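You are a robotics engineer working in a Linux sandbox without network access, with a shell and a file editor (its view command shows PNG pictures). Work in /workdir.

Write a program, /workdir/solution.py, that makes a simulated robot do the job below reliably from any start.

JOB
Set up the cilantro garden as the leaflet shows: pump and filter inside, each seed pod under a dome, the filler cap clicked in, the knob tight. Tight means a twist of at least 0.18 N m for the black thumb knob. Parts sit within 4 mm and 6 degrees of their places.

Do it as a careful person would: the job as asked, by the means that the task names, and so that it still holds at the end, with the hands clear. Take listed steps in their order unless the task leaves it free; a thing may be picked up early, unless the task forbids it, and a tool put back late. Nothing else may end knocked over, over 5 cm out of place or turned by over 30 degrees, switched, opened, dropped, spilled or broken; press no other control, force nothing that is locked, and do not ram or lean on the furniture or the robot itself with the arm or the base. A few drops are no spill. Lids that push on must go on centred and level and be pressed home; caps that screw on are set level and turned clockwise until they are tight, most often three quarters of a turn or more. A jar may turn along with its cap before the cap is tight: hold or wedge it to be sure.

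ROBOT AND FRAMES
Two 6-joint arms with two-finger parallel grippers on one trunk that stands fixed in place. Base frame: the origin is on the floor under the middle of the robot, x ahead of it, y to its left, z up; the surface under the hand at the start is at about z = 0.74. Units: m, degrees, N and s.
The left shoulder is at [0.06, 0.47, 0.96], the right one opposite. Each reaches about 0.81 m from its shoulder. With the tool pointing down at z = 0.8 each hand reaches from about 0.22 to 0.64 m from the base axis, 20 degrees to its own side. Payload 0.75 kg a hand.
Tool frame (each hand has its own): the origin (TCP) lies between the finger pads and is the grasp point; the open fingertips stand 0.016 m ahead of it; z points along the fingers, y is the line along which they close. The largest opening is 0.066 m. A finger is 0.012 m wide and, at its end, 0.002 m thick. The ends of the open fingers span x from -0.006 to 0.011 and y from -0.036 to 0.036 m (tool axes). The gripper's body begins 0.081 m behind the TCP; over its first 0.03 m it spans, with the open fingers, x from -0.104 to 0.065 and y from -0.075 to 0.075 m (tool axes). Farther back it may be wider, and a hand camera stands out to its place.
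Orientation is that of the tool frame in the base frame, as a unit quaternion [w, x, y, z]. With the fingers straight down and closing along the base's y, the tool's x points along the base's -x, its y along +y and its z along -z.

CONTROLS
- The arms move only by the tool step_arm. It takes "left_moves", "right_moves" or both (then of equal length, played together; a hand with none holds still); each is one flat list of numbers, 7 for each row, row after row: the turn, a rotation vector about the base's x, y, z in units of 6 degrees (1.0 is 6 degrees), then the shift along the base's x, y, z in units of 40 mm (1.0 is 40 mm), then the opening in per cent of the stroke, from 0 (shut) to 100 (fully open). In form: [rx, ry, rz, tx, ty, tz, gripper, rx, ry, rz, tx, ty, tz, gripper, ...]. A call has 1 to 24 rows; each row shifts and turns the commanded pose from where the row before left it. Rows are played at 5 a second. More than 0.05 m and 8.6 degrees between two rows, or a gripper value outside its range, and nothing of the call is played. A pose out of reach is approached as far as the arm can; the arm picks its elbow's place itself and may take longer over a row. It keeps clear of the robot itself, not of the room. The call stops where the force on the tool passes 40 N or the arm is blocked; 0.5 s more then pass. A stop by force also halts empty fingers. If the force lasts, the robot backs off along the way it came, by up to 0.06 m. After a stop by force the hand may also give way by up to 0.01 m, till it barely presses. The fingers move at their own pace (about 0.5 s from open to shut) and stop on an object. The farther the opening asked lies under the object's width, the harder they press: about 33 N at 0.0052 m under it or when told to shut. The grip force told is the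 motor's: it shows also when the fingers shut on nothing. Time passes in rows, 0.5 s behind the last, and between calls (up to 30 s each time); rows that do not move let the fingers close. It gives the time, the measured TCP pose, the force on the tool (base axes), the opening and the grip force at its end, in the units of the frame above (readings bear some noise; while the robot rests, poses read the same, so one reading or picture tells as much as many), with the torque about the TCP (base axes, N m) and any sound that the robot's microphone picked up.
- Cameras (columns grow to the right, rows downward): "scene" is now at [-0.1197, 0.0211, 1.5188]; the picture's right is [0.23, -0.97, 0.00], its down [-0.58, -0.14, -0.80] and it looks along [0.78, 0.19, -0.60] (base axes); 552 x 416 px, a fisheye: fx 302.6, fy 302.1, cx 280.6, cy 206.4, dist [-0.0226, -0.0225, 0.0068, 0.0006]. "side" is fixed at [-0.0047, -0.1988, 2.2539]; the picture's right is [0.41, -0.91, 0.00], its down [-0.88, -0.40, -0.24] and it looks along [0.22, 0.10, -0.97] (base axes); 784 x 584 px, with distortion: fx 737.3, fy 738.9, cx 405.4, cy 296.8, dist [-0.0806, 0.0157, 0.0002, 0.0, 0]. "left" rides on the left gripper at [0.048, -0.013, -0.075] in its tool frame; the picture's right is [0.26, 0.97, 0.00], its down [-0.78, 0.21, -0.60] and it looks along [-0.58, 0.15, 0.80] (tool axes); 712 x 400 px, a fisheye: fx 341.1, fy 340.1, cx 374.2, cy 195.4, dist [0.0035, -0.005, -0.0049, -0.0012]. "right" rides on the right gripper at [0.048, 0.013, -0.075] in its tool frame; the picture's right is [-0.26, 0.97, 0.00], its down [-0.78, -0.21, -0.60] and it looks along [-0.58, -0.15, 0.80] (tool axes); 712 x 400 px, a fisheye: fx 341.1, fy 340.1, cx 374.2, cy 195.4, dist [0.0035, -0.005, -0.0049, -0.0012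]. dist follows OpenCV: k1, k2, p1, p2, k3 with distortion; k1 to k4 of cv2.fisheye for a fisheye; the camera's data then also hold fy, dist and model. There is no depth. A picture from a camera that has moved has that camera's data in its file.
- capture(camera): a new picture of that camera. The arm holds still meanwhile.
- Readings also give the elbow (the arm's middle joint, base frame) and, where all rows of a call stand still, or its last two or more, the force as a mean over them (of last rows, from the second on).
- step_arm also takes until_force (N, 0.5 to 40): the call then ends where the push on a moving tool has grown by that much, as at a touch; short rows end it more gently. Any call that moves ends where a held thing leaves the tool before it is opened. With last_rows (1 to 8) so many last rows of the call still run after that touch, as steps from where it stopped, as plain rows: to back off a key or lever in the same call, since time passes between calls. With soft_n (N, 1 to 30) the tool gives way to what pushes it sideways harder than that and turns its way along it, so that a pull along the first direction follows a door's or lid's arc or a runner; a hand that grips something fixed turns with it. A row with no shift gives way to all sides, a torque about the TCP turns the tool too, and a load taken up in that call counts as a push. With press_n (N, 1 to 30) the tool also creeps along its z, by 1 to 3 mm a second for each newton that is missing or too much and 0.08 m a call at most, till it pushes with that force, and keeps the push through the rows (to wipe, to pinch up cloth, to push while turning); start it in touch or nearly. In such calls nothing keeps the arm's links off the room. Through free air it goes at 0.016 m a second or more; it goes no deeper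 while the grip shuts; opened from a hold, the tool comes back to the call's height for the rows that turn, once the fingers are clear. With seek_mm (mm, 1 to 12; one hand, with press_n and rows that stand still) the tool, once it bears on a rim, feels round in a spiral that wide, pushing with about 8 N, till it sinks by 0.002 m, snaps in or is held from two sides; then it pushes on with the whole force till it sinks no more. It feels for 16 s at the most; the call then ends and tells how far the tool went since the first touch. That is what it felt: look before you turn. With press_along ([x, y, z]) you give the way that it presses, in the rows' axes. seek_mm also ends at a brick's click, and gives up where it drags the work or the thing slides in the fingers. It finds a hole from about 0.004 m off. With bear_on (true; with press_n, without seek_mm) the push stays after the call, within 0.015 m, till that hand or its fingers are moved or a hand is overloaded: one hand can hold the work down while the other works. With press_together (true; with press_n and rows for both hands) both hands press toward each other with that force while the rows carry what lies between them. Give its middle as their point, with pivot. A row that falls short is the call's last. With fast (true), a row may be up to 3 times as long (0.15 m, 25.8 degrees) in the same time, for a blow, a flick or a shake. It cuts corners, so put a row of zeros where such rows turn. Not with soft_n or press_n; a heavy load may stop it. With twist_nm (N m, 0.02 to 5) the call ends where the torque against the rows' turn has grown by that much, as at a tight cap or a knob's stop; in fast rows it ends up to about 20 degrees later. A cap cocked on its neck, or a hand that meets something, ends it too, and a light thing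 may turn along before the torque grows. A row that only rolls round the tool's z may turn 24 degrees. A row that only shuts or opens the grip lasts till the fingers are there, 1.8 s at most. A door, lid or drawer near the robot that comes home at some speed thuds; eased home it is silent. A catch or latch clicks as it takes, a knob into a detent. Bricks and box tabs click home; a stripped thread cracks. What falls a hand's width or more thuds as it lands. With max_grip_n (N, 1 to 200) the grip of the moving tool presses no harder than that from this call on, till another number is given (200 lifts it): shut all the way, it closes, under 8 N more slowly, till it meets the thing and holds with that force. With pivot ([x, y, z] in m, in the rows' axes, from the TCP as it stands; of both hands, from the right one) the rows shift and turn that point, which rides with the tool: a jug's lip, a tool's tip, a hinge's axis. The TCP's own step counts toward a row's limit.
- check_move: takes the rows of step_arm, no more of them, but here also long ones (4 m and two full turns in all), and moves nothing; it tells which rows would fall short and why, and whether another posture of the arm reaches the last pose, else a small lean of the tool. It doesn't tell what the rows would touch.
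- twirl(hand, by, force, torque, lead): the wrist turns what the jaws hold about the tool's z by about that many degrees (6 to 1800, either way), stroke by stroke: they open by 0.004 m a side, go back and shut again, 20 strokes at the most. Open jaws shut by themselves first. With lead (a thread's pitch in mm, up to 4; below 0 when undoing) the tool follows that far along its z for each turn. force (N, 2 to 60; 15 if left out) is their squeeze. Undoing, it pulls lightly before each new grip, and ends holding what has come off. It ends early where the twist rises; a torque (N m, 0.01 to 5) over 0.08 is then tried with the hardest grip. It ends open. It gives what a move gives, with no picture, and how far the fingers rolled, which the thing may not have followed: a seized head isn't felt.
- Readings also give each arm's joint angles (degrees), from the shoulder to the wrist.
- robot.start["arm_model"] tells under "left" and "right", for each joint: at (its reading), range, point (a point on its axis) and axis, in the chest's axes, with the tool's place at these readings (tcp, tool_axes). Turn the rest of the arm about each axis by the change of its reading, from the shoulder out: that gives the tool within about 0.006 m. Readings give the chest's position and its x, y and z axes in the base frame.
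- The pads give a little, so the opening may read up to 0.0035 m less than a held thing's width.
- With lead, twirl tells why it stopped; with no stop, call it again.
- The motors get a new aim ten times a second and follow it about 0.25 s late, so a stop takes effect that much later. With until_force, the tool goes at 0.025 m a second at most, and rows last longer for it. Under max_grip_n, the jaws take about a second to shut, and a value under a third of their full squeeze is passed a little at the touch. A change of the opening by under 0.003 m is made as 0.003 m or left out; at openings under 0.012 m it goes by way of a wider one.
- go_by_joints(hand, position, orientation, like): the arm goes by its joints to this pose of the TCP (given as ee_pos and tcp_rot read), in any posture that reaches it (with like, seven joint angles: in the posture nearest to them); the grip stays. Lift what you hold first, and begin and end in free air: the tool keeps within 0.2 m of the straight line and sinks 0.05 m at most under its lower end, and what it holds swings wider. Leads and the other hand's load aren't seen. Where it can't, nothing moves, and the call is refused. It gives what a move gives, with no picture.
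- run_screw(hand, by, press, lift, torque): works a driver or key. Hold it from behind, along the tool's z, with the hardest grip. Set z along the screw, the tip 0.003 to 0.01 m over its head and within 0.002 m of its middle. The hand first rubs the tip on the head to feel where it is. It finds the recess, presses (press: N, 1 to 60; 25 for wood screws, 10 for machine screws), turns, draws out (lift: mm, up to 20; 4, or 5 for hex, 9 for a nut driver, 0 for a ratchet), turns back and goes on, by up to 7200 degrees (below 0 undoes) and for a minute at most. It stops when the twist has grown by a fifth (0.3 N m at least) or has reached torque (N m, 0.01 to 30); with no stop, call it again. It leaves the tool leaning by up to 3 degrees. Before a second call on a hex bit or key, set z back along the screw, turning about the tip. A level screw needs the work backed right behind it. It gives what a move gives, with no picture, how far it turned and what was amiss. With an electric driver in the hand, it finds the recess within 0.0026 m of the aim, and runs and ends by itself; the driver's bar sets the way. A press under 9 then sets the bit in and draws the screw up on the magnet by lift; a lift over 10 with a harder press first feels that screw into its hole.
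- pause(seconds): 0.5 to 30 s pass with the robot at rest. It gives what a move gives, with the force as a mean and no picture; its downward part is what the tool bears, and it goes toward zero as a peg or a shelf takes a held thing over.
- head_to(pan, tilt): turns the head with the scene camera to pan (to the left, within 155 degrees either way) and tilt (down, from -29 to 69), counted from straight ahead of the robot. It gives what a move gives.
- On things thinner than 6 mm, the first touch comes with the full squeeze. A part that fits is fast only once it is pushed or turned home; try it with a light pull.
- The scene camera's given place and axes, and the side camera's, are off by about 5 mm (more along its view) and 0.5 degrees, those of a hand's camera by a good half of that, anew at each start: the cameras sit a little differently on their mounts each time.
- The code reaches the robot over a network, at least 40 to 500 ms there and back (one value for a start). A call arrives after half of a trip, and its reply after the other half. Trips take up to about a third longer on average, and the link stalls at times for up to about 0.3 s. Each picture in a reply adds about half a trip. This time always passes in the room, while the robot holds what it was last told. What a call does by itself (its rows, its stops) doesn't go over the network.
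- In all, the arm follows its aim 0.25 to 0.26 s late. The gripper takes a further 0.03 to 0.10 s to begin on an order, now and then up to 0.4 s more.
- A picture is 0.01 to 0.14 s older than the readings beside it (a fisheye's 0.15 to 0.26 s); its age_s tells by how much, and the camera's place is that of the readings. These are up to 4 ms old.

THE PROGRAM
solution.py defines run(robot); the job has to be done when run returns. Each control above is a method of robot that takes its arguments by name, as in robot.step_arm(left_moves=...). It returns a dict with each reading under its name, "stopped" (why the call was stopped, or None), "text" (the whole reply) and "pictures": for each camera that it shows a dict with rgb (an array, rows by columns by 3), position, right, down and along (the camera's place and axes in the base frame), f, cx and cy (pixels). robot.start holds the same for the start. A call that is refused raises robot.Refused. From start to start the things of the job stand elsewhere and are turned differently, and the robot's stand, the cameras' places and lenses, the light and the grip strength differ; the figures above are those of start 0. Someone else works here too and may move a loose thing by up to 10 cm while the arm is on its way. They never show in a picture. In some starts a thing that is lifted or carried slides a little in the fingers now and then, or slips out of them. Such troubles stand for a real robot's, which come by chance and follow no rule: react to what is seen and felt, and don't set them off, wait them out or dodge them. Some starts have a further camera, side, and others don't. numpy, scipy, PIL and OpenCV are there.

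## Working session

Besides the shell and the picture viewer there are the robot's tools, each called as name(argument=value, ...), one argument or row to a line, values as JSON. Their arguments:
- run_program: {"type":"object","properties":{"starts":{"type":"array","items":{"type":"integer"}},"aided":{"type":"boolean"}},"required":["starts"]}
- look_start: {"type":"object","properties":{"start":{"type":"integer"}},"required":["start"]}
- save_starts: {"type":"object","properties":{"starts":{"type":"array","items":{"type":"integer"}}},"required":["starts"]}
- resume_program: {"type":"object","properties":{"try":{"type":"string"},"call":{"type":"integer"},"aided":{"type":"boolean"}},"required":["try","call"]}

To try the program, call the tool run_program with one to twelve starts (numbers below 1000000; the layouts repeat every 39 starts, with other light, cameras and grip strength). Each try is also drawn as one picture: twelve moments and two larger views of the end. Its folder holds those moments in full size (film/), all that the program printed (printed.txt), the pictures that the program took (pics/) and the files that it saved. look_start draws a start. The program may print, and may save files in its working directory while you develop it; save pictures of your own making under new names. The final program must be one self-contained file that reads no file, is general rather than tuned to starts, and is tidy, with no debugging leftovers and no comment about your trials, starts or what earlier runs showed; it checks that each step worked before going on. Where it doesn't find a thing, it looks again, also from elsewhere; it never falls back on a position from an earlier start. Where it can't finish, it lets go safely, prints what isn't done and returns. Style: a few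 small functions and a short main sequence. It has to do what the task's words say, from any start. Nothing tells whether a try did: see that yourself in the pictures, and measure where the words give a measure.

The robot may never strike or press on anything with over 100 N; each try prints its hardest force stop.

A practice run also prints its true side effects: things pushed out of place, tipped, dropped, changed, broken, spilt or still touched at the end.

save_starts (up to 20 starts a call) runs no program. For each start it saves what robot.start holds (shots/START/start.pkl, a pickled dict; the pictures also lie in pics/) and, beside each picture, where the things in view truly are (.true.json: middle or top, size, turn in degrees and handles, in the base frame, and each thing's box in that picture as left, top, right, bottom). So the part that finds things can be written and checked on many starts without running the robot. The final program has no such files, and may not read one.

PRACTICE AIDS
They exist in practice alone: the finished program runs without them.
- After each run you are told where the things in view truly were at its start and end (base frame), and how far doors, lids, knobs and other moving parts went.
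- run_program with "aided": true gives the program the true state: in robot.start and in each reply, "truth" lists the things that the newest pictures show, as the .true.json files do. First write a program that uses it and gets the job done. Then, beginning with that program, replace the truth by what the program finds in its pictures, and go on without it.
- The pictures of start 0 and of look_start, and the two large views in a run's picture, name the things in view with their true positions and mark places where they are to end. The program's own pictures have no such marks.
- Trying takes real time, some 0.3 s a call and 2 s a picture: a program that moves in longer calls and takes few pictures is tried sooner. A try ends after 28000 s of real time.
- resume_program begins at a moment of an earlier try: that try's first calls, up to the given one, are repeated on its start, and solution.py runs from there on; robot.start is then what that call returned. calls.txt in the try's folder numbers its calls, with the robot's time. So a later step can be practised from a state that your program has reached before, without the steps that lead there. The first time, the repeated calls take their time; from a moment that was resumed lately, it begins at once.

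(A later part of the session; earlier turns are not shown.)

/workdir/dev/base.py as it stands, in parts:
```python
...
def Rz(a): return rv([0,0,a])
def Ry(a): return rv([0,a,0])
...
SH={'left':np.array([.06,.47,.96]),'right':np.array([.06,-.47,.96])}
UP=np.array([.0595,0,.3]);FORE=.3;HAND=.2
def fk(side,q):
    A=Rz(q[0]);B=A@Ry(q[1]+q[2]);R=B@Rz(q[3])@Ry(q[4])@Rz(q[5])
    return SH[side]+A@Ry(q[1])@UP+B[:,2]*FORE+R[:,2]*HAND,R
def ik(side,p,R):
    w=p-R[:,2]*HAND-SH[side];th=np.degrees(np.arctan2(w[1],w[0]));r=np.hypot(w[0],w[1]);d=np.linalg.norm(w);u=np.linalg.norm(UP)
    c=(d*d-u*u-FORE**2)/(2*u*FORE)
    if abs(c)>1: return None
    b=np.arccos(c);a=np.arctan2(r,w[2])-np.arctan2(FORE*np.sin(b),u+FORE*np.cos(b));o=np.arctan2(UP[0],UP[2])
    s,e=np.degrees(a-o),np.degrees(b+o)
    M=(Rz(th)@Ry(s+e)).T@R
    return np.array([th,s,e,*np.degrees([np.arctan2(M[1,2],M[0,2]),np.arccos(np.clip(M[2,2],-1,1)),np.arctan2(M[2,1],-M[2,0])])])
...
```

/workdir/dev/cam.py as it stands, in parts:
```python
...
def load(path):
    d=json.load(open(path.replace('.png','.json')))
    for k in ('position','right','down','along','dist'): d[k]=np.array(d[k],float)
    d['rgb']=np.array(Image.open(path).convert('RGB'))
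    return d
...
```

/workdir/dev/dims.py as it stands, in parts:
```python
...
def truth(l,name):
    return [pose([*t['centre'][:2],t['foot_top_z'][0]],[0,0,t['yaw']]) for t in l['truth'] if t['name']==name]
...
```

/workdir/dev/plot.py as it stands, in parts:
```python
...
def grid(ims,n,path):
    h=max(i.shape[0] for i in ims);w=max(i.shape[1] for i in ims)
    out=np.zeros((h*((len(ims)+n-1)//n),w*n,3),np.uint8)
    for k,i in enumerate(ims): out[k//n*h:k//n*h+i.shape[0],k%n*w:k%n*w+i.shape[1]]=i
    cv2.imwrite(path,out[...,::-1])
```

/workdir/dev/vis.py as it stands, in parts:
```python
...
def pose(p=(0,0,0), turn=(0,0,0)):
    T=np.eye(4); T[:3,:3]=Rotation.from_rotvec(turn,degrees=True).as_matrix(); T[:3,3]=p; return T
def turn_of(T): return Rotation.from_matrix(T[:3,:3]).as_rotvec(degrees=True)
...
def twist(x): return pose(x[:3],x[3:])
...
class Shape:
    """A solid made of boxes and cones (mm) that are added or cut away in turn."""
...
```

```bash
cd /workdir/dev; . ~/.env; cat > t5.py <<'EOF'
from t1 import *
from scipy.optimize import least_squares
TANK=Shape(box(0,0,3,68,304,119.6),box(0,0,62,68,293,108.8,False),box(0,0,13,62,281,108.8,False),box(0,43,13,80,38,23),box(0,44.1,15,80,27,14.7,False),
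      box(0,-15,13,24,76,42),box(-12,-15,13,24,45,35,False),box(24,-15,13,24,21,35,False),step=4)
Ts=pickle.load(open('../tmp/t4.pkl','rb'));D={'left':[],'right':[]}
for v,T in zip(V[:32],Ts):
    T,sc,H=fit(v,TANK,T@pose([0,0,-.003]),[.01]*3+[3]*3,reaches=(3,2,2,1.5,1.5))
    if sc<.7:continue
    T0=truth(v.l,'garden tank')[0];D[v.side].append((v.tool,T,T0,H))
pickle.dump(D,open('../tmp/t5.pkl','wb'))
def P(p,R): T=np.eye(4);T[:3,:3]=R;T[:3,3]=p;return T
def grav(side,q):
    def U(q):
        A=Rz(q[0]);p,R=fk(side,q);e=A@Ry(q[1])@UP;w=p-R[:,2]*HAND-SH[side]
        return .8*e[2]/2+.8*(e[2]+w[2])/2+.7*(w+R[:,2]*.08)[2]
    return np.array([-(U(q+d*.01)-U(q))/np.radians(.01)*9.8 for d in np.eye(6)])
for side in D:
  for name,use in(('offs',[1,0,0,0]),('offs+sag',[1,1,0,0]),('offs+tool',[1,0,1,0]),('offs+base',[1,0,0,1]),('all',[1,1,1,1]),('tool+base',[0,0,1,1])):
    def res(x,raw=False):
        r=[]
        for tool,T,T0,H in D[side]:
            q=ik(side,tool[:3,3],tool[:3,:3]);g=grav(side,q)
            true=pose(x[18:21]*1e-3*use[3])@P(*fk(side,q+x[:6]*use[0]+g*x[6:12]*use[1]))@twist(x[12:18]*[1e-3,1e-3,1e-3,1,1,1]*use[2])
            S=true@inv(tool)@T;k=int(T0[0,3]>.44);e=np.r_[(S-T0)[:3,3]*1e3,turn_of(S@inv(T0))];e[5]-=x[21+k];r.append(e)
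        if raw:return np.array(r)
        return np.r_[(np.array(r)/[.5,.5,.5,.15,.15,.15]).ravel(),x[:6]/2,x[6:12]/1,x[12:15]/3,x[15:18]/2,x[18:21]/3,x[21:]/.3]
    s=least_squares(res,np.zeros(23),diff_step=None,x_scale=1);print(side,name,res(s.x,True).std(0).round(2),s.x.round(2))
EOF
time python3 t5.py
```

```text
left offs [0.57 0.55 0.22 0.14 0.18 0.09] [-0.82 -0.06  0.26  2.04 -0.88  0.3  -0.   -0.    0.    0.   -0.   -0.   -0.    0.    0.    0.    0.    0.    0.    0.    0.   -0.23 -0.09]
left offs+sag [0.54 0.55 0.3  0.14 0.18 0.09] [-0.84  0.1   0.86  2.06 -0.84  0.28  0.   -0.02 -0.21  0.12  0.13 -0.   -0.   -0.   -0.    0.   -0.    0.   -0.    0.    0.   -0.23 -0.08]
left offs+tool [0.37 0.29 0.28 0.08 0.18 0.1 ] [-0.87  0.15  0.05  2.   -0.8   0.1   0.    0.    0.   -0.    0.   -0.    0.12  0.23 -0.9  -0.18 -0.04  0.1   0.    0.   -0.   -0.16  0.01]
left offs+base [0.56 0.55 0.21 0.14 0.18 0.09] [-0.68 -0.01  0.39  2.04 -1.02  0.33 -0.    0.   -0.    0.   -0.   -0.   -0.    0.   -0.   -0.   -0.   -0.   -0.86 -1.2   1.3  -0.12  0.01]
left all [0.34 0.3  0.25 0.09 0.16 0.1 ] [-0.78  0.35 -0.    2.   -0.85  0.13 -0.   -0.02  0.01  0.58  0.17  0.    0.21  0.29  0.54 -0.17 -0.11  0.13 -0.86 -0.48  2.29 -0.1   0.05]
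left tool+base [1.84 3.27 3.78 1.13 0.42 0.63] [ 0.    0.    0.    0.    0.    0.    0.    0.    0.    0.    0.    0.    3.24 -7.57 -0.36 -1.34 -0.56  0.45  8.66 -0.73 -0.3   0.89  1.51]
right offs [0.36 0.75 0.75 0.12 0.18 0.08] [ 0.48 -0.54  0.67 -0.69 -1.11 -0.8   0.    0.    0.    0.    0.    0.    0.    0.    0.    0.    0.    0.    0.    0.    0.    0.    0.23]
right offs+sag [0.41 0.48 0.38 0.14 0.19 0.08] [ 0.46 -1.07  1.13 -0.63 -1.11 -0.87  0.    0.07 -0.13  0.68  0.01  0.    0.    0.    0.    0.    0.    0.    0.    0.    0.    0.    0.27]
right offs+tool [0.36 0.39 0.55 0.12 0.2  0.08] [ 0.43 -0.21  0.4  -0.71 -1.04 -0.43  0.   -0.    0.   -0.    0.   -0.    0.54  0.61 -1.75 -0.07 -0.17 -0.43  0.    0.    0.    0.    0.26]
right offs+base [0.48 0.37 0.4  0.12 0.18 0.09] [ 0.34  0.09  0.12 -0.67 -1.21 -0.86  0.    0.   -0.   -0.    0.    0.    0.   -0.    0.   -0.   -0.   -0.   -2.66 -1.16  2.87  0.    0.14]
right all [0.34 0.21 0.33 0.12 0.19 0.08] [ 0.3  -0.16  0.6  -0.68 -1.18 -0.45 -0.    0.02 -0.09  0.36  0.07  0.    0.22  0.45 -0.35 -0.06 -0.14 -0.45 -1.96 -0.2   2.5   0.    0.15]
right tool+base [1.23 1.73 1.91 0.51 0.36 0.31] [ 0.    0.    0.    0.    0.    0.    0.    0.    0.    0.    0.    0.    2.16  3.22 -4.52  0.51 -0.63 -1.23  3.3   3.79 -2.04  0.    0.04]
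real	0m26.633s
user	0m26.317s
sys	0m0.280s
```

```bash
cd /workdir; ls; ls dev runs shots; wc -l dev/*.py; cat dev/base.py
```

```text
dev
pics
runs
shots
solution.py
start0
tmp
dev:
base.py
cam.py
crops.py
dims.py
fing.py
fing2.py
plot.py
t1.py
t2.py
t3.py
t4.py
t5.py
vis.py

runs:
002_start1
003_start0
004_start0
005_start0
006_start0
007_start9

shots:
0
1
10
11
2
3
4
5
6
7
8
9
   58 dev/base.py
   44 dev/cam.py
    4 dev/crops.py
   29 dev/dims.py
   22 dev/fing.py
   42 dev/fing2.py
   20 dev/plot.py
   20 dev/t1.py
   17 dev/t2.py
   10 dev/t3.py
   16 dev/t4.py
   27 dev/t5.py
  187 dev/vis.py
  496 total
import numpy as np, pickle, io, contextlib, traceback
from scipy.spatial.transform import Rotation as Rot
np.set_printoptions(precision=4, suppress=True, linewidth=160)
def quat(q): return Rot.from_quat([q[1],q[2],q[3],q[0]]).as_matrix()
def rv(v): return Rot.from_rotvec(np.radians(v)).as_matrix()
def rvof(R): return np.degrees(Rot.from_matrix(R).as_rotvec())
def Rz(a): return rv([0,0,a])
def Ry(a): return rv([0,a,0])
def Rx(a): return rv([a,0,0])
def down(yaw=0,pitch=0,roll=0): return Rz(yaw)@Ry(180-pitch)@Rz(roll)
SH={'left':np.array([.06,.47,.96]),'right':np.array([.06,-.47,.96])}
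UP=np.array([.0595,0,.3]);FORE=.3;HAND=.2
def fk(side,q):
    A=Rz(q[0]);B=A@Ry(q[1]+q[2]);R=B@Rz(q[3])@Ry(q[4])@Rz(q[5])
    return SH[side]+A@Ry(q[1])@UP+B[:,2]*FORE+R[:,2]*HAND,R
def ik(side,p,R):
    w=p-R[:,2]*HAND-SH[side];th=np.degrees(np.arctan2(w[1],w[0]));r=np.hypot(w[0],w[1]);d=np.linalg.norm(w);u=np.linalg.norm(UP)
    c=(d*d-u*u-FORE**2)/(2*u*FORE)
    if abs(c)>1: return None
    b=np.arccos(c);a=np.arctan2(r,w[2])-np.arctan2(FORE*np.sin(b),u+FORE*np.cos(b));o=np.arctan2(UP[0],UP[2])
    s,e=np.degrees(a-o),np.degrees(b+o)
    M=(Rz(th)@Ry(s+e)).T@R
    return np.array([th,s,e,*np.degrees([np.arctan2(M[1,2],M[0,2]),np.arccos(np.clip(M[2,2],-1,1)),np.arctan2(M[2,1],-M[2,0])])])
CAM={'left':(np.array([.048,-.013,-.075]),np.array([[.26,.97,0],[-.78,.21,-.6],[-.58,.15,.8]])),
     'right':(np.array([.048,.013,-.075]),np.array([[-.26,.97,0],[-.78,-.21,-.6],[-.58,-.15,.8]]))}
LOG=[]
def radial(side,p): d=np.array(p)-SH[side]; return np.degrees(np.arctan2(d[1],d[0]))
class Arm:
    def __init__(s,robot,side):
        s.robot=robot;s.side=side;s.grip=100.;s.take(robot.start);s.cp=s.p.copy();s.cR=s.R.copy()
    def take(s,r):
        s.r=r;s.p=np.array(r[s.side+'_ee_pos']);s.R=quat(r[s.side+'_tcp_rot']);s.f=np.array(r[s.side+'_force']);s.gap=r[s.side+'_finger_gap'];s.q=ik(s.side,s.p,s.R)
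    def poses(s,poses,**k):
        rows=[]
        for p,R in poses:
            rows.append([*(rvof(R@s.cR.T)/6),*((p-s.cp)/.04),s.grip]);s.cp,s.cR=p,R
        for i in range(0,len(rows),24):
            r=s.robot.step_arm(**{s.side+'_moves':[float(x) for x in np.ravel(rows[i:i+24])]},**k);s.take(r)
        LOG.append(dict(side=s.side,cp=s.cp,cR=s.cR,r={k:v for k,v in r.items() if k not in('pictures',)}))
        return r
    def go(s,p,R=None,step=.04,hold=0,**k):
        p=np.array(p,float);p0,R0=s.cp,s.cR
        if R is None:R=R0
        d=p-p0;w=rvof(R@R0.T)
        n=int(max(1,np.ceil(np.linalg.norm(d)/step),np.ceil(np.linalg.norm(w)/8)))
        r=s.poses([(p0+d*t,rv(w*t)@R0) for t in np.arange(1,n+1)/n]+[(p,R)]*hold,**k)
        print(s.side,'t',r['clock'],'to',p,'err mm',((s.p-p)*1e3).round(1),'rot',rvof(s.R@R.T).round(1),'F',s.f,s.gap,r['stopped'])
        return r
    def snap(s,tag=''):
        s.robot.pause(seconds=.5)
        r=s.robot.capture(camera=s.side); LOG.append(dict(side=s.side,pic=r['pictures'][s.side],p=s.p,R=s.R,gap=s.gap,tag=tag,truth=r.get('truth')))
        return r['pictures'][s.side]
def run(robot):
    f=open('log.txt','w')
    with contextlib.redirect_stdout(f):
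        try: main(robot)
        except Exception: print(traceback.format_exc())
    f.close(); pickle.dump(LOG,open('log.pkl','wb'))
```

```bash
cd /workdir; cat dev/vis.py; cat dev/dims.py; cat dev/crops.py dev/plot.py dev/cam.py
```

```text
import numpy as np, cv2
from scipy.spatial.transform import Rotation
np.set_printoptions(precision=4, suppress=True, linewidth=170)

def pose(p=(0,0,0), turn=(0,0,0)):
    T=np.eye(4); T[:3,:3]=Rotation.from_rotvec(turn,degrees=True).as_matrix(); T[:3,3]=p; return T
def turn_of(T): return Rotation.from_matrix(T[:3,:3]).as_rotvec(degrees=True)
def apply(T,P): return np.asarray(P)@T[:3,:3].T+T[:3,3]
inv=np.linalg.inv
def unit(v): return v/(np.linalg.norm(v,axis=-1,keepdims=True)+1e-12)
def twist(x): return pose(x[:3],x[3:])
def untwist(T): return np.r_[T[:3,3],turn_of(T)]

def box(x,y,z0,z1,sx,sy,solid=True): return (False,solid,x,y,z0,z1,sx/2,sy/2)
def cone(x,y,z0,z1,d0,d1=None,solid=True): return (True,solid,x,y,z0,z1,d0/2,(d1 or d0)/2)

class Shape:
    """A solid made of boxes and cones (mm) that are added or cut away in turn."""
    def __init__(s,*prims,step=2.5,marks=()):
        s.prims=prims;s.step=step
        P,D=[],[]
        for rnd,_,x,y,z0,z1,a,b in prims:
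            if rnd:
                for z,r in((z0,a),(z1,b)):
                    t=np.linspace(0,2*np.pi,int(2*np.pi*r/step)+8,endpoint=False)
                    P.append(np.c_[x+r*np.cos(t),y+r*np.sin(t),z+0*t]);D.append(np.c_[-np.sin(t),np.cos(t),0*t])
            else:
                c,h=np.array([x,y,(z0+z1)/2]),np.array([a,b,(z1-z0)/2])
                for k in range(3):
                    n=max(1,int(2*h[k]/step));t=(np.arange(n)+.5)/n*2-1
                    for u,v in((1,1),(1,-1),(-1,1),(-1,-1)):
                        P.append(c+h*np.roll(np.c_[t,u+0*t,v+0*t],k,1));D.append(np.tile(np.eye(3)[k],(n,1)))
        P,D=np.vstack(P),np.vstack(D)
        u=np.where(np.abs(D[:,2:])>.5,[1.,0,0],[0,0,1.]);v=np.cross(D,u)
        t=(np.arange(8)+.5)*np.pi/4
        ring=.3*(u[:,None]*np.cos(t)[:,None]+v[:,None]*np.sin(t)[:,None])
        ins=s.distance((P[:,None]+ring)/1e3)<0;n=ins.sum(1)
        keep=(n>0)&(n<4)
        s.points,s.dirs=P[keep]/1e3,D[keep];s.out=-unit((ring*ins[...,None]).sum(1))[keep]
    def distance(s,P):
        X,Y,Z=np.moveaxis(np.asarray(P,np.float32)*1e3,-1,0);out=np.full(X.shape,1e4,np.float32)
        for rnd,solid,x,y,z0,z1,a,b in s.prims:
            if rnd: d=np.hypot(X-x,Y-y)-(a+(b-a)*np.clip((Z-z0)/(z1-z0),0,1))
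            else: d=np.maximum(np.abs(X-x)-a,np.abs(Y-y)-b)
            d=np.maximum(d,np.maximum(z0-Z,Z-z1)-1e-3)
            out=np.minimum(out,d) if solid else np.maximum(out,-d)
        return out/1e3
    def outline(s,eye):
        """Edge points, their directions and outward ways, with the cones' flanks as seen from eye."""
        P,D,N=[s.points],[s.dirs],[s.out]
        for rnd,solid,x,y,z0,z1,a,b in s.prims:
            if not(rnd and solid): continue
            e=eye*1e3-[x,y,z0];c=(a+(b-a)/(z1-z0)*e[2])/np.hypot(e[0],e[1])
            if abs(c)<1:
                for t in np.arctan2(e[1],e[0])+np.array([1,-1])*np.arccos(c):
                    n=np.array([np.cos(t),np.sin(t),0]);A,B=[x,y,z0]+a*n,[x,y,z1]+b*n
                    k=max(1,int((z1-z0)/s.step));f=(np.arange(k)[:,None]+.5)/k
                    P.append((A+(B-A)*f)/1e3);D.append(np.tile(unit(B-A),(k,1)));N.append(np.tile(n,(k,1)))
        return np.vstack(P),np.vstack(D),np.vstack(N)
    def hides(s,P,eye):
        t=np.geomspace(.0008,.2,90)[:,None]
        return (s.distance(P[:,None]+unit(eye-P)[:,None]*t)<-1e-4).any(1)

class View:
    def __init__(s,pic):
        s.pic=pic;s.rgb=pic['rgb'];s.h,s.w=s.rgb.shape[:2]
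        s.read=np.eye(4);s.read[:3]=np.c_[pic['right'],pic['down'],pic['along'],pic['position']]
        s.read[:3,:3]=Rotation.from_matrix(s.read[:3,:3]).as_matrix()
        s.T=s.read.copy()
        f=cv2.GaussianBlur(s.rgb.astype(np.float32),(0,0),.9);f-=.4*f.mean(2,keepdims=True)
        s.gx,s.gy=(cv2.Sobel(f,cv2.CV_32F,*d,scale=1/8) for d in((1,0),(0,1)))
        s.noise=float(np.median(np.linalg.norm(s.gx,axis=2)))
        s.free=np.zeros((s.h,s.w),np.uint8);s.free[3:-3,3:-3]=1
    def pixels(s,C):
        """Camera-frame points to pixels."""
        p=s.pic;k=p['dist'];r=np.hypot(C[...,0],C[...,1])+1e-12;t=np.arctan2(r,C[...,2]);u=np.minimum(t*t,1.7)
        m=t*(1+u*(k[0]+u*(k[1]+u*(k[2]+u*k[3]))))/r
        return np.stack([p['cx']+p['f']*C[...,0]*m,p['cy']+p['fy']*C[...,1]*m],-1)
    def project(s,P): return s.pixels(apply(inv(s.T),P))
    def rays(s,uv):
        p=s.pic;k=p['dist'];xy=(np.asarray(uv,float)-[p['cx'],p['cy']])/[p['f'],p['fy']];d=np.linalg.norm(xy,axis=-1,keepdims=True)+1e-12;t=d
        for _ in range(8):
            u=np.minimum(t*t,1.7);t=d/(1+u*(k[0]+u*(k[1]+u*(k[2]+u*k[3]))))
        return np.concatenate([xy/d*np.sin(t),np.cos(t)],-1)@s.T[:3,:3].T
    def at(s,img,uv):
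        uv=np.asarray(uv,np.float32);f=uv.reshape(-1,2);n=len(f);f=np.resize(f,(-(-n//512)*512,2)).reshape(-1,512,2)
        out=cv2.remap(img,f,None,cv2.INTER_LINEAR)
        return out.reshape(-1,*img.shape[2:])[:n].reshape(*uv.shape[:-1],*img.shape[2:])
    def edge(s,uv,n):
        gx,gy=s.at(s.gx,uv),s.at(s.gy,uv);a,b=n[...,:1],n[...,1:]
        return np.maximum(np.linalg.norm(gx*a+gy*b,axis=-1)-np.linalg.norm(gy*a-gx*b,axis=-1),0)

def visible(view,shape,T,others=()):
    eye=apply(inv(T),view.T[:3,3]);P,D,N=shape.outline(eye)
    ok=view.at(view.free,view.project(apply(T,P)))>0
    P,D,N=P[ok],D[ok],N[ok]
    ok=~shape.hides(P+N*1e-4,eye)
    for o,U in others: ok&=~o.hides(apply(inv(U)@T,P+N*1e-4),apply(inv(U),view.T[:3,3]))
    return P[ok],D[ok]
def normals(view,T,P,D):
    uv=view.project(apply(T,P));d=unit(view.project(apply(T,P+D*1e-4))-uv)
    return uv,np.c_[-d[:,1],d[:,0]]
def jac(view,T,P,pivot):
    """Pixel change per unit twist (m, degrees) about pivot's frame."""
    W=apply(T,P);uv=view.project(W);e=np.array([1e-5]*3+[1e-2]*3)
    return np.stack([(view.project(apply(pivot@twist(np.eye(6)[k]*e[k])@inv(pivot),W))-uv)/e[k] for k in range(6)],-1)
def match(view,uv,n,reach):
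    t=np.arange(-reach-.5,reach+.6,.5)
    g=view.edge(uv[:,None]+n[:,None]*t[:,None],n[:,None])
    peak=(g[:,1:-1]>=g[:,:-2])&(g[:,1:-1]>g[:,2:]);w=g[:,1:-1]/(g[:,1:-1]+4*view.noise)
    k=np.argmax(peak*w*np.exp(-(t[1:-1]/reach)**2),1);i=np.arange(len(uv))
    a,b,c=g[i,k],g[i,k+1],g[i,k+2]
    off=t[k+1]+.25*np.clip((a-c)/(a-2*b+c-1e-6),-1,1)
    return off,peak[i,k]*np.clip(w[i,k]*2-.4,0,1)
def search(view,T,P,D,pivot,span,px=2.):
    uv,n=normals(view,T,P,D)
    if len(P)>250: i=np.linspace(0,len(P)-1,250).astype(int);P,uv,n=P[i],uv[i],n[i]
    J=jac(view,T,P,pivot);rate=np.sqrt((J**2).sum(1).mean(0))
    axes=[np.linspace(-a,a,2*int(np.ceil(a*r/px))+1) for a,r in zip(span,rate)]
    X=np.stack(np.meshgrid(*axes),-1).reshape(-1,6)
    if not hasattr(view,'maps'):
        maps=[]
        for t in np.arange(8)*np.pi/8:
            a,b=np.float32(np.cos(t)),np.float32(np.sin(t))
            g=np.maximum(np.linalg.norm(view.gx*a+view.gy*b,axis=-1)-np.linalg.norm(view.gy*a-view.gx*b,axis=-1),0)
            maps.append(np.where(view.free>0,cv2.GaussianBlur(g/(g+4*view.noise),(0,0),.8),.15))
        view.maps=np.array(maps,np.float32)
    b=np.round(np.arctan2(n[:,1],n[:,0])*8/np.pi).astype(int)%8
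    sc=np.zeros(len(X))
    for i in range(0,len(X),4000):
        q=uv+np.einsum('nij,kj->kni',J,X[i:i+4000],optimize=True)+.5
        sc[i:i+4000]=view.maps[b,np.clip(q[...,1],0,view.h-1).astype(int),np.clip(q[...,0],0,view.w-1).astype(int)].mean(1)
    k=np.argmax(sc);return X[k],sc[k]
def fit(view,shape,T,sigma,span=None,others=(),pivot=None,reaches=(5,4,3,2,2,1.5)):
    if pivot is None: pivot=pose(T[:3,3])
    sigma=np.array(sigma,float)+1e-7;x=np.zeros(6);now=lambda:pivot@twist(x)@inv(pivot)@T
    P,D=visible(view,shape,T,others)
    if len(P)<8: return T,0.,None
    if span is not None: x,_=search(view,T,P,D,pivot,span)
    for it,reach in enumerate(reaches):
        U=now()
        if it in(0,3):P,D=visible(view,shape,U,others)
        if len(P)<8: return T,0.,None
        uv,n=normals(view,U,P,D);off,w=match(view,uv,n,reach)
        J=np.einsum('ni,nij->nj',n,jac(view,U,P,pivot@pose(x[:3])));dx=np.zeros(6)
        for _ in range(4):
            W=w/(1+((off-J@dx)/(reach/3))**2)/4
            H=J.T@(J*W[:,None]);dx=np.linalg.solve(H+np.diag(sigma**-2),J.T@(W*off)-x/sigma**2)
        x=x+dx
    return now(),float(np.mean(w*(np.abs(off-J@dx)<1.))),H
def draw(view,items,scale=2,crop=None,others=()):
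    im=cv2.resize(np.clip(255*(view.rgb/230)**.75,0,255).astype(np.uint8),None,fx=scale,fy=scale,interpolation=cv2.INTER_CUBIC);pts=[]
    for k,(shape,T) in enumerate(items):
        P,D=visible(view,shape,T,others);uv=(view.project(apply(T,P))+.5)*scale-.5;pts.append(uv)
        for u in uv: cv2.circle(im,tuple(np.round(u*16).astype(int)),14,[(255,0,255),(0,255,255),(255,255,0),(0,255,0)][k%4],-1,cv2.LINE_AA,4)
    if crop:
        c=np.vstack(pts);c=(c.min(0)+c.max(0))/2 if len(c) else np.array([356,200])*scale
        im=cv2.getRectSubPix(im,crop,tuple(float(v) for v in np.round(c)))
    return im

MOUNT={}
for side,sg in(('left',1),('right',-1)):
    T=np.eye(4);T[:3]=np.c_[[.2563*sg,.9666,0],[-.7756,.2059*sg,-.5967],[-.5769,.1526*sg,.8025],[.0483,-.0128*sg,-.0745]];T[:3,:3]=Rotation.from_matrix(T[:3,:3]).as_matrix();MOUNT[side]=T
FINGER=np.array([[14.8,17.8,-19],[8.4,.15,16.5],[-1.7,-.15,15.5],[-16.3,4.1,-25.1]])/1e3
WEDGE=np.array([[8.4,0,16.5],[-1.7,0,15.5],[20,33,-48],[20,5,-38],[-25,6.5,-50],[-25,30,-50]])/1e3
KNUCKLE=np.array([[x,y,z] for x,z in((19,-39),(27,-42),(31,-47),(30,-55),(20,-60),(24,-80),(-25,-80),(-25,-50)) for y in(6,33)])/1e3
class Lines:
    def __init__(s,chains,step=.0015):
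        P,D=[],[]
        for c in chains:
            for a,b in zip(c[:-1],c[1:]):
                n=int(np.linalg.norm(b-a)/step);P.append(a+(b-a)*np.linspace(.1,.9,n)[:,None]);D.append(np.tile(unit(b-a),(n,1)))
        s.points,s.dirs=np.vstack(P),np.vstack(D)
    def outline(s,eye): return s.points,s.dirs,0*s.points
    def hides(s,P,eye): return np.zeros(len(P),bool)
def both(P,gap): return [(P+[0,gap/2,0])*[1,sg,1] for sg in(-1,1)]
def mount(pic,side,gap=.066):
    v=View(pic);v.T=MOUNT[side]
    T,sc,_=fit(v,Lines(both(FINGER,gap)),np.eye(4),[.004]*3+[.3]*3,[.009,.009,.009,0,0,0],pivot=pose(MOUNT[side][:3,3]),reaches=(3,2,2,1.5))
    return inv(T)@MOUNT[side],sc
def mask_fingers(v,M,gap):
    m=np.zeros_like(v.free)
    for H in both(WEDGE,gap)+both(KNUCKLE,gap):
        f=np.linspace(0,1,9)[:,None,None,None];P=(H[:,None]*f+H[None]*(1-f)).reshape(-1,3)
        cv2.fillConvexPoly(m,cv2.convexHull(np.clip(v.pixels(apply(inv(M),P)),-2000,2000).astype(np.int32)),1)
    u,w=np.meshgrid(np.arange(v.w)-v.pic['cx'],np.arange(v.h)-v.pic['cy'])
    v.free&=1-cv2.dilate(m,np.ones((7,7),np.uint8));v.free&=(np.hypot(u,w)<360).astype(np.uint8)
from crops import *
from vis import *
def handview(l,M):
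    v=View(l['pic']);v.side=l['side'];v.tool=v.read@inv(MOUNT[l['side']]);v.M=M[l['side']];v.T=v.tool@v.M;mask_fingers(v,v.M,l['gap']);v.l=l;return v
def mounts(start):
    d=pickle.load(open(f'../shots/{start}/start.pkl','rb'));return {s:mount(d['pictures'][s],s)[0] for s in('left','right')}
def truth(l,name):
    return [pose([*t['centre'][:2],t['foot_top_z'][0]],[0,0,t['yaw']]) for t in l['truth'] if t['name']==name]
def dimfit(make,d0,items,sigma,prior=3.,fixed=(),reaches=(4,3,2,2,1.5),verbose=True):
    """items: list of [view,T]; fits dims (dict) and one pose per item."""
    keys=[k for k in d0 if k not in fixed];d=dict(d0);sig=np.array(sigma,float)+1e-7
    for reach in reaches:
        sh=make(**d);shs=[make(**{**d,k:d[k]+.05}) for k in keys];H=np.eye(len(keys))/prior**2;g=np.array([(d0[k]-d[k])/prior**2 for k in keys]);keep=[];sc=[]
        for it in items:
            v,T=it[:2];it[1]=T=fit(v,sh,T,sigma,reaches=(reach,reach),others=it[2] if len(it)>2 else())[0]
            P,D=visible(v,sh,T,it[2] if len(it)>2 else())
            if len(P)<8:continue
            uv,n=normals(v,T,P,D);off,w=match(v,uv,n,reach);sc.append(np.mean(w*(abs(off)<1)));w=w/(1+(off/(reach/3))**2)/4
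            J=np.einsum('ni,nij->nj',n,jac(v,T,P,pose(T[:3,3])));K=[]
            for s2 in shs:
                Q,E,_=s2.outline(apply(inv(T),v.T[:3,3]));i=np.argmin(((P[:,None]-Q[None])**2).sum(2)+1e-6*(1-np.abs(D@E.T)),1)
                dd=Q[i]-P;dd-=D*(dd*D).sum(1,keepdims=True);dd[np.linalg.norm(dd,axis=1)>1.5e-4]=0
                K.append(((v.project(apply(T,P+dd))-uv)*n).sum(1)/.05)
            K=np.array(K).T;A=inv(J.T@(J*w[:,None])+np.diag(sig**-2));B=K.T@(J*w[:,None])
            H+=K.T@(K*w[:,None])-B@A@B.T;g+=K.T@(w*off)-B@A@J.T@(w*off)
        x=np.linalg.solve(H,g)
        for k,e in zip(keys,x):d[k]+=float(np.clip(e,-2,2))
    if verbose:print({k:(round(d[k],1),round(float(e),2)) for k,e in zip(keys,np.sqrt(np.diag(inv(H))))},np.round(sc,2))
    return d
from base import *; from plot import *; from cam import *; import glob,sys
def pics(run):
    return [l for l in pickle.load(open(glob.glob('../runs/%s*/log.pkl'%run)[0],'rb')) if 'pic' in l]
def bright(im,g=.7,top=220): return np.clip(255*(im/top)**g,0,255).astype(np.uint8)
import numpy as np, cv2
COL=[(200,0,0),(0,150,0),(0,0,220),(200,120,0),(160,0,160),(0,150,150),(0,0,0)]
def panel(series,title='',w=640,h=260):
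    im=np.full((h,w,3),255,np.uint8)
    xs=np.concatenate([np.asarray(s[0],float) for s in series]);ys=np.concatenate([np.asarray(s[1],float) for s in series])
    x0,x1,y0,y1=xs.min(),xs.max()+1e-9,ys.min(),ys.max()+1e-9
    f=lambda x,y:(int(45+(x-x0)/(x1-x0)*(w-55)),int(h-20-(y-y0)/(y1-y0)*(h-40)))
    for t in np.linspace(y0,y1,5):
        cv2.line(im,f(x0,t),f(x1,t),(225,225,225));cv2.putText(im,'%.2f'%t,(0,f(x0,t)[1]+4),0,.35,(0,0,0))
    for t in np.linspace(x0,x1,6): cv2.putText(im,'%.2f'%t,(f(t,y0)[0]-18,h-4),0,.35,(0,0,0))
    for k,s in enumerate(series):
        pts=[f(x,y) for x,y in zip(s[0],s[1])]
        if len(s)<3: cv2.polylines(im,[np.array(pts)],False,COL[k%7],1,cv2.LINE_AA)
        for p in pts: cv2.circle(im,p,2,COL[k%7],-1)
    cv2.putText(im,title,(50,12),0,.45,(0,0,0));return im
def grid(ims,n,path):
    h=max(i.shape[0] for i in ims);w=max(i.shape[1] for i in ims)
    out=np.zeros((h*((len(ims)+n-1)//n),w*n,3),np.uint8)
    for k,i in enumerate(ims): out[k//n*h:k//n*h+i.shape[0],k%n*w:k%n*w+i.shape[1]]=i
    cv2.imwrite(path,out[...,::-1])
import numpy as np, json, cv2, pickle
from PIL import Image
def load(path):
    d=json.load(open(path.replace('.png','.json')))
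    for k in ('position','right','down','along','dist'): d[k]=np.array(d[k],float)
    d['rgb']=np.array(Image.open(path).convert('RGB'))
    return d
def project(p,P):
    P=np.asarray(P,float)-p['position']
    x,y,z=P@p['right'],P@p['down'],P@p['along']
    k=p['dist']
    if p['model']=='fisheye':
        r=np.hypot(x,y)+1e-12; t=np.arctan2(r,z); t2=t*t
        s=t*(1+t2*(k[0]+t2*(k[1]+t2*(k[2]+t2*k[3]))))/r
        return np.stack([p['cx']+p['f']*x*s,p['cy']+p['fy']*y*s],-1)
    x=x/z;y=y/z;r2=x*x+y*y;s=1+r2*(k[0]+r2*(k[1]+r2*k[4]))
    return np.stack([p['cx']+p['f']*(x*s+2*k[2]*x*y+k[3]*(r2+2*x*x)),p['cy']+p['fy']*(y*s+k[2]*(r2+2*y*y)+2*k[3]*x*y)],-1)
def rays(p,uv):
    uv=np.asarray(uv,float); x=(uv[...,0]-p['cx'])/p['f']; y=(uv[...,1]-p['cy'])/p['fy']; k=p['dist']
    if p['model']=='fisheye':
        d=np.hypot(x,y)+1e-12;t=d.copy()
        for _ in range(12):
            t2=t*t;t=d/(1+t2*(k[0]+t2*(k[1]+t2*(k[2]+t2*k[3]))))
        s=np.sin(t)/d; v=np.stack([x*s,y*s,np.cos(t)],-1)
    else:
        a,b=x.copy(),y.copy()
        for _ in range(12):
            r2=a*a+b*b;s=1+r2*(k[0]+r2*(k[1]+r2*k[4]))
            a,b=(x-2*k[2]*a*b-k[3]*(r2+2*a*a))/s,(y-k[2]*(r2+2*b*b)-2*k[3]*a*b)/s
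        v=np.stack([a,b,np.ones_like(a)],-1); v/=np.linalg.norm(v,axis=-1,keepdims=True)
    return v@np.array([p['right'],p['down'],p['along']])
def hit(p,uv,z):
    r=rays(p,uv); t=(z-p['position'][2])/r[...,2]
    return p['position']+r*t[...,None]
def ortho(p,z,x0,x1,y0,y1,res):
    xs=np.arange(x1,x0,-res); ys=np.arange(y1,y0,-res)
    X,Y=np.meshgrid(xs,ys,indexing='ij')
    uv=project(p,np.stack([X,Y,np.full_like(X,z)],-1)).astype(np.float32)
    return cv2.remap(p['rgb'],uv[...,0],uv[...,1],cv2.INTER_CUBIC)
def tri(ps,uvs):
    A=np.zeros((3,3));b=np.zeros(3)
    for p,uv in zip(ps,uvs):
        r=rays(p,np.array(uv,float));M=np.eye(3)-np.outer(r,r);A+=M;b+=M@p['position']
    return np.linalg.solve(A,b)
```

View /workdir/start0/pics/000_scene.png

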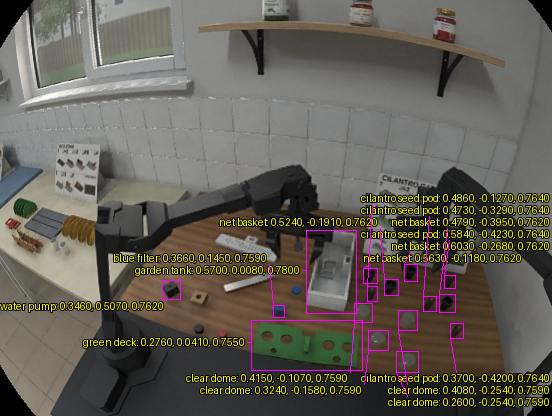

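View /workdir/start0/pics/000_side.png

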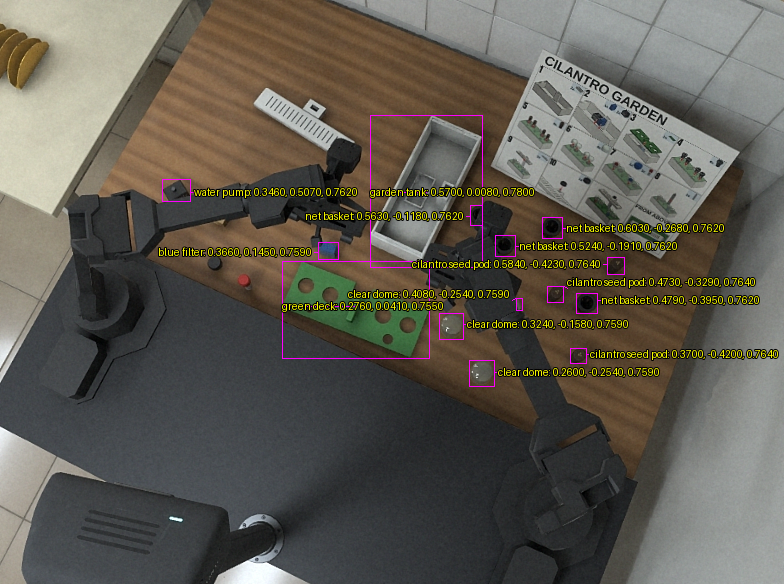

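```bash
cd /workdir; ls runs/003_start0 runs/003_start0/pics runs/005_start0/pics | head -80; ls tmp pics
```

```text
runs/003_start0:
calls.txt
film
film.png
pics
printed.txt
solution.py

runs/003_start0/pics:
000_left.json
000_left.png
000_right.json
000_right.png
000_scene.json
000_scene.png
000_side.json
000_side.png
002_right.json
002_right.png
004_right.json
004_right.png
007_right.json
007_right.png
009_right.json
009_right.png
011_right.json
011_right.png
013_right.json
013_right.png
016_right.json
016_right.png
018_right.json
018_right.png
020_right.json
020_right.png
023_right.json
023_right.png
025_right.json
025_right.png
027_right.json
027_right.png

runs/005_start0/pics:
000_left.json
000_left.png
000_right.json
000_right.png
000_scene.json
000_scene.png
000_side.json
000_side.png
pics:

tmp:
m.png
m2.png
scenes.png
t1.pkl
t3.pkl
t4.pkl
t5.pkl
```

```bash
cd /workdir/dev; . ~/.env; cat > /tmp/a.py <<'E'
import sys; sys.path.insert(0,'/workdir/dev')
from cam import *; from plot import *; import glob
fs=sorted(glob.glob('/workdir/runs/003_start0/pics/0*_right.png'))[1:]
ims=[cv2.resize(load(f)['rgb'][::-1,::-1],None,fx=.55,fy=.55) for f in fs]
for f,i in zip(fs,ims): cv2.putText(i,f[-13:-10],(5,15),0,.5,(255,0,0))
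grid(ims,3,'/workdir/tmp/m.png')
E
python /tmp/a.py
```

```text
(no output)
```

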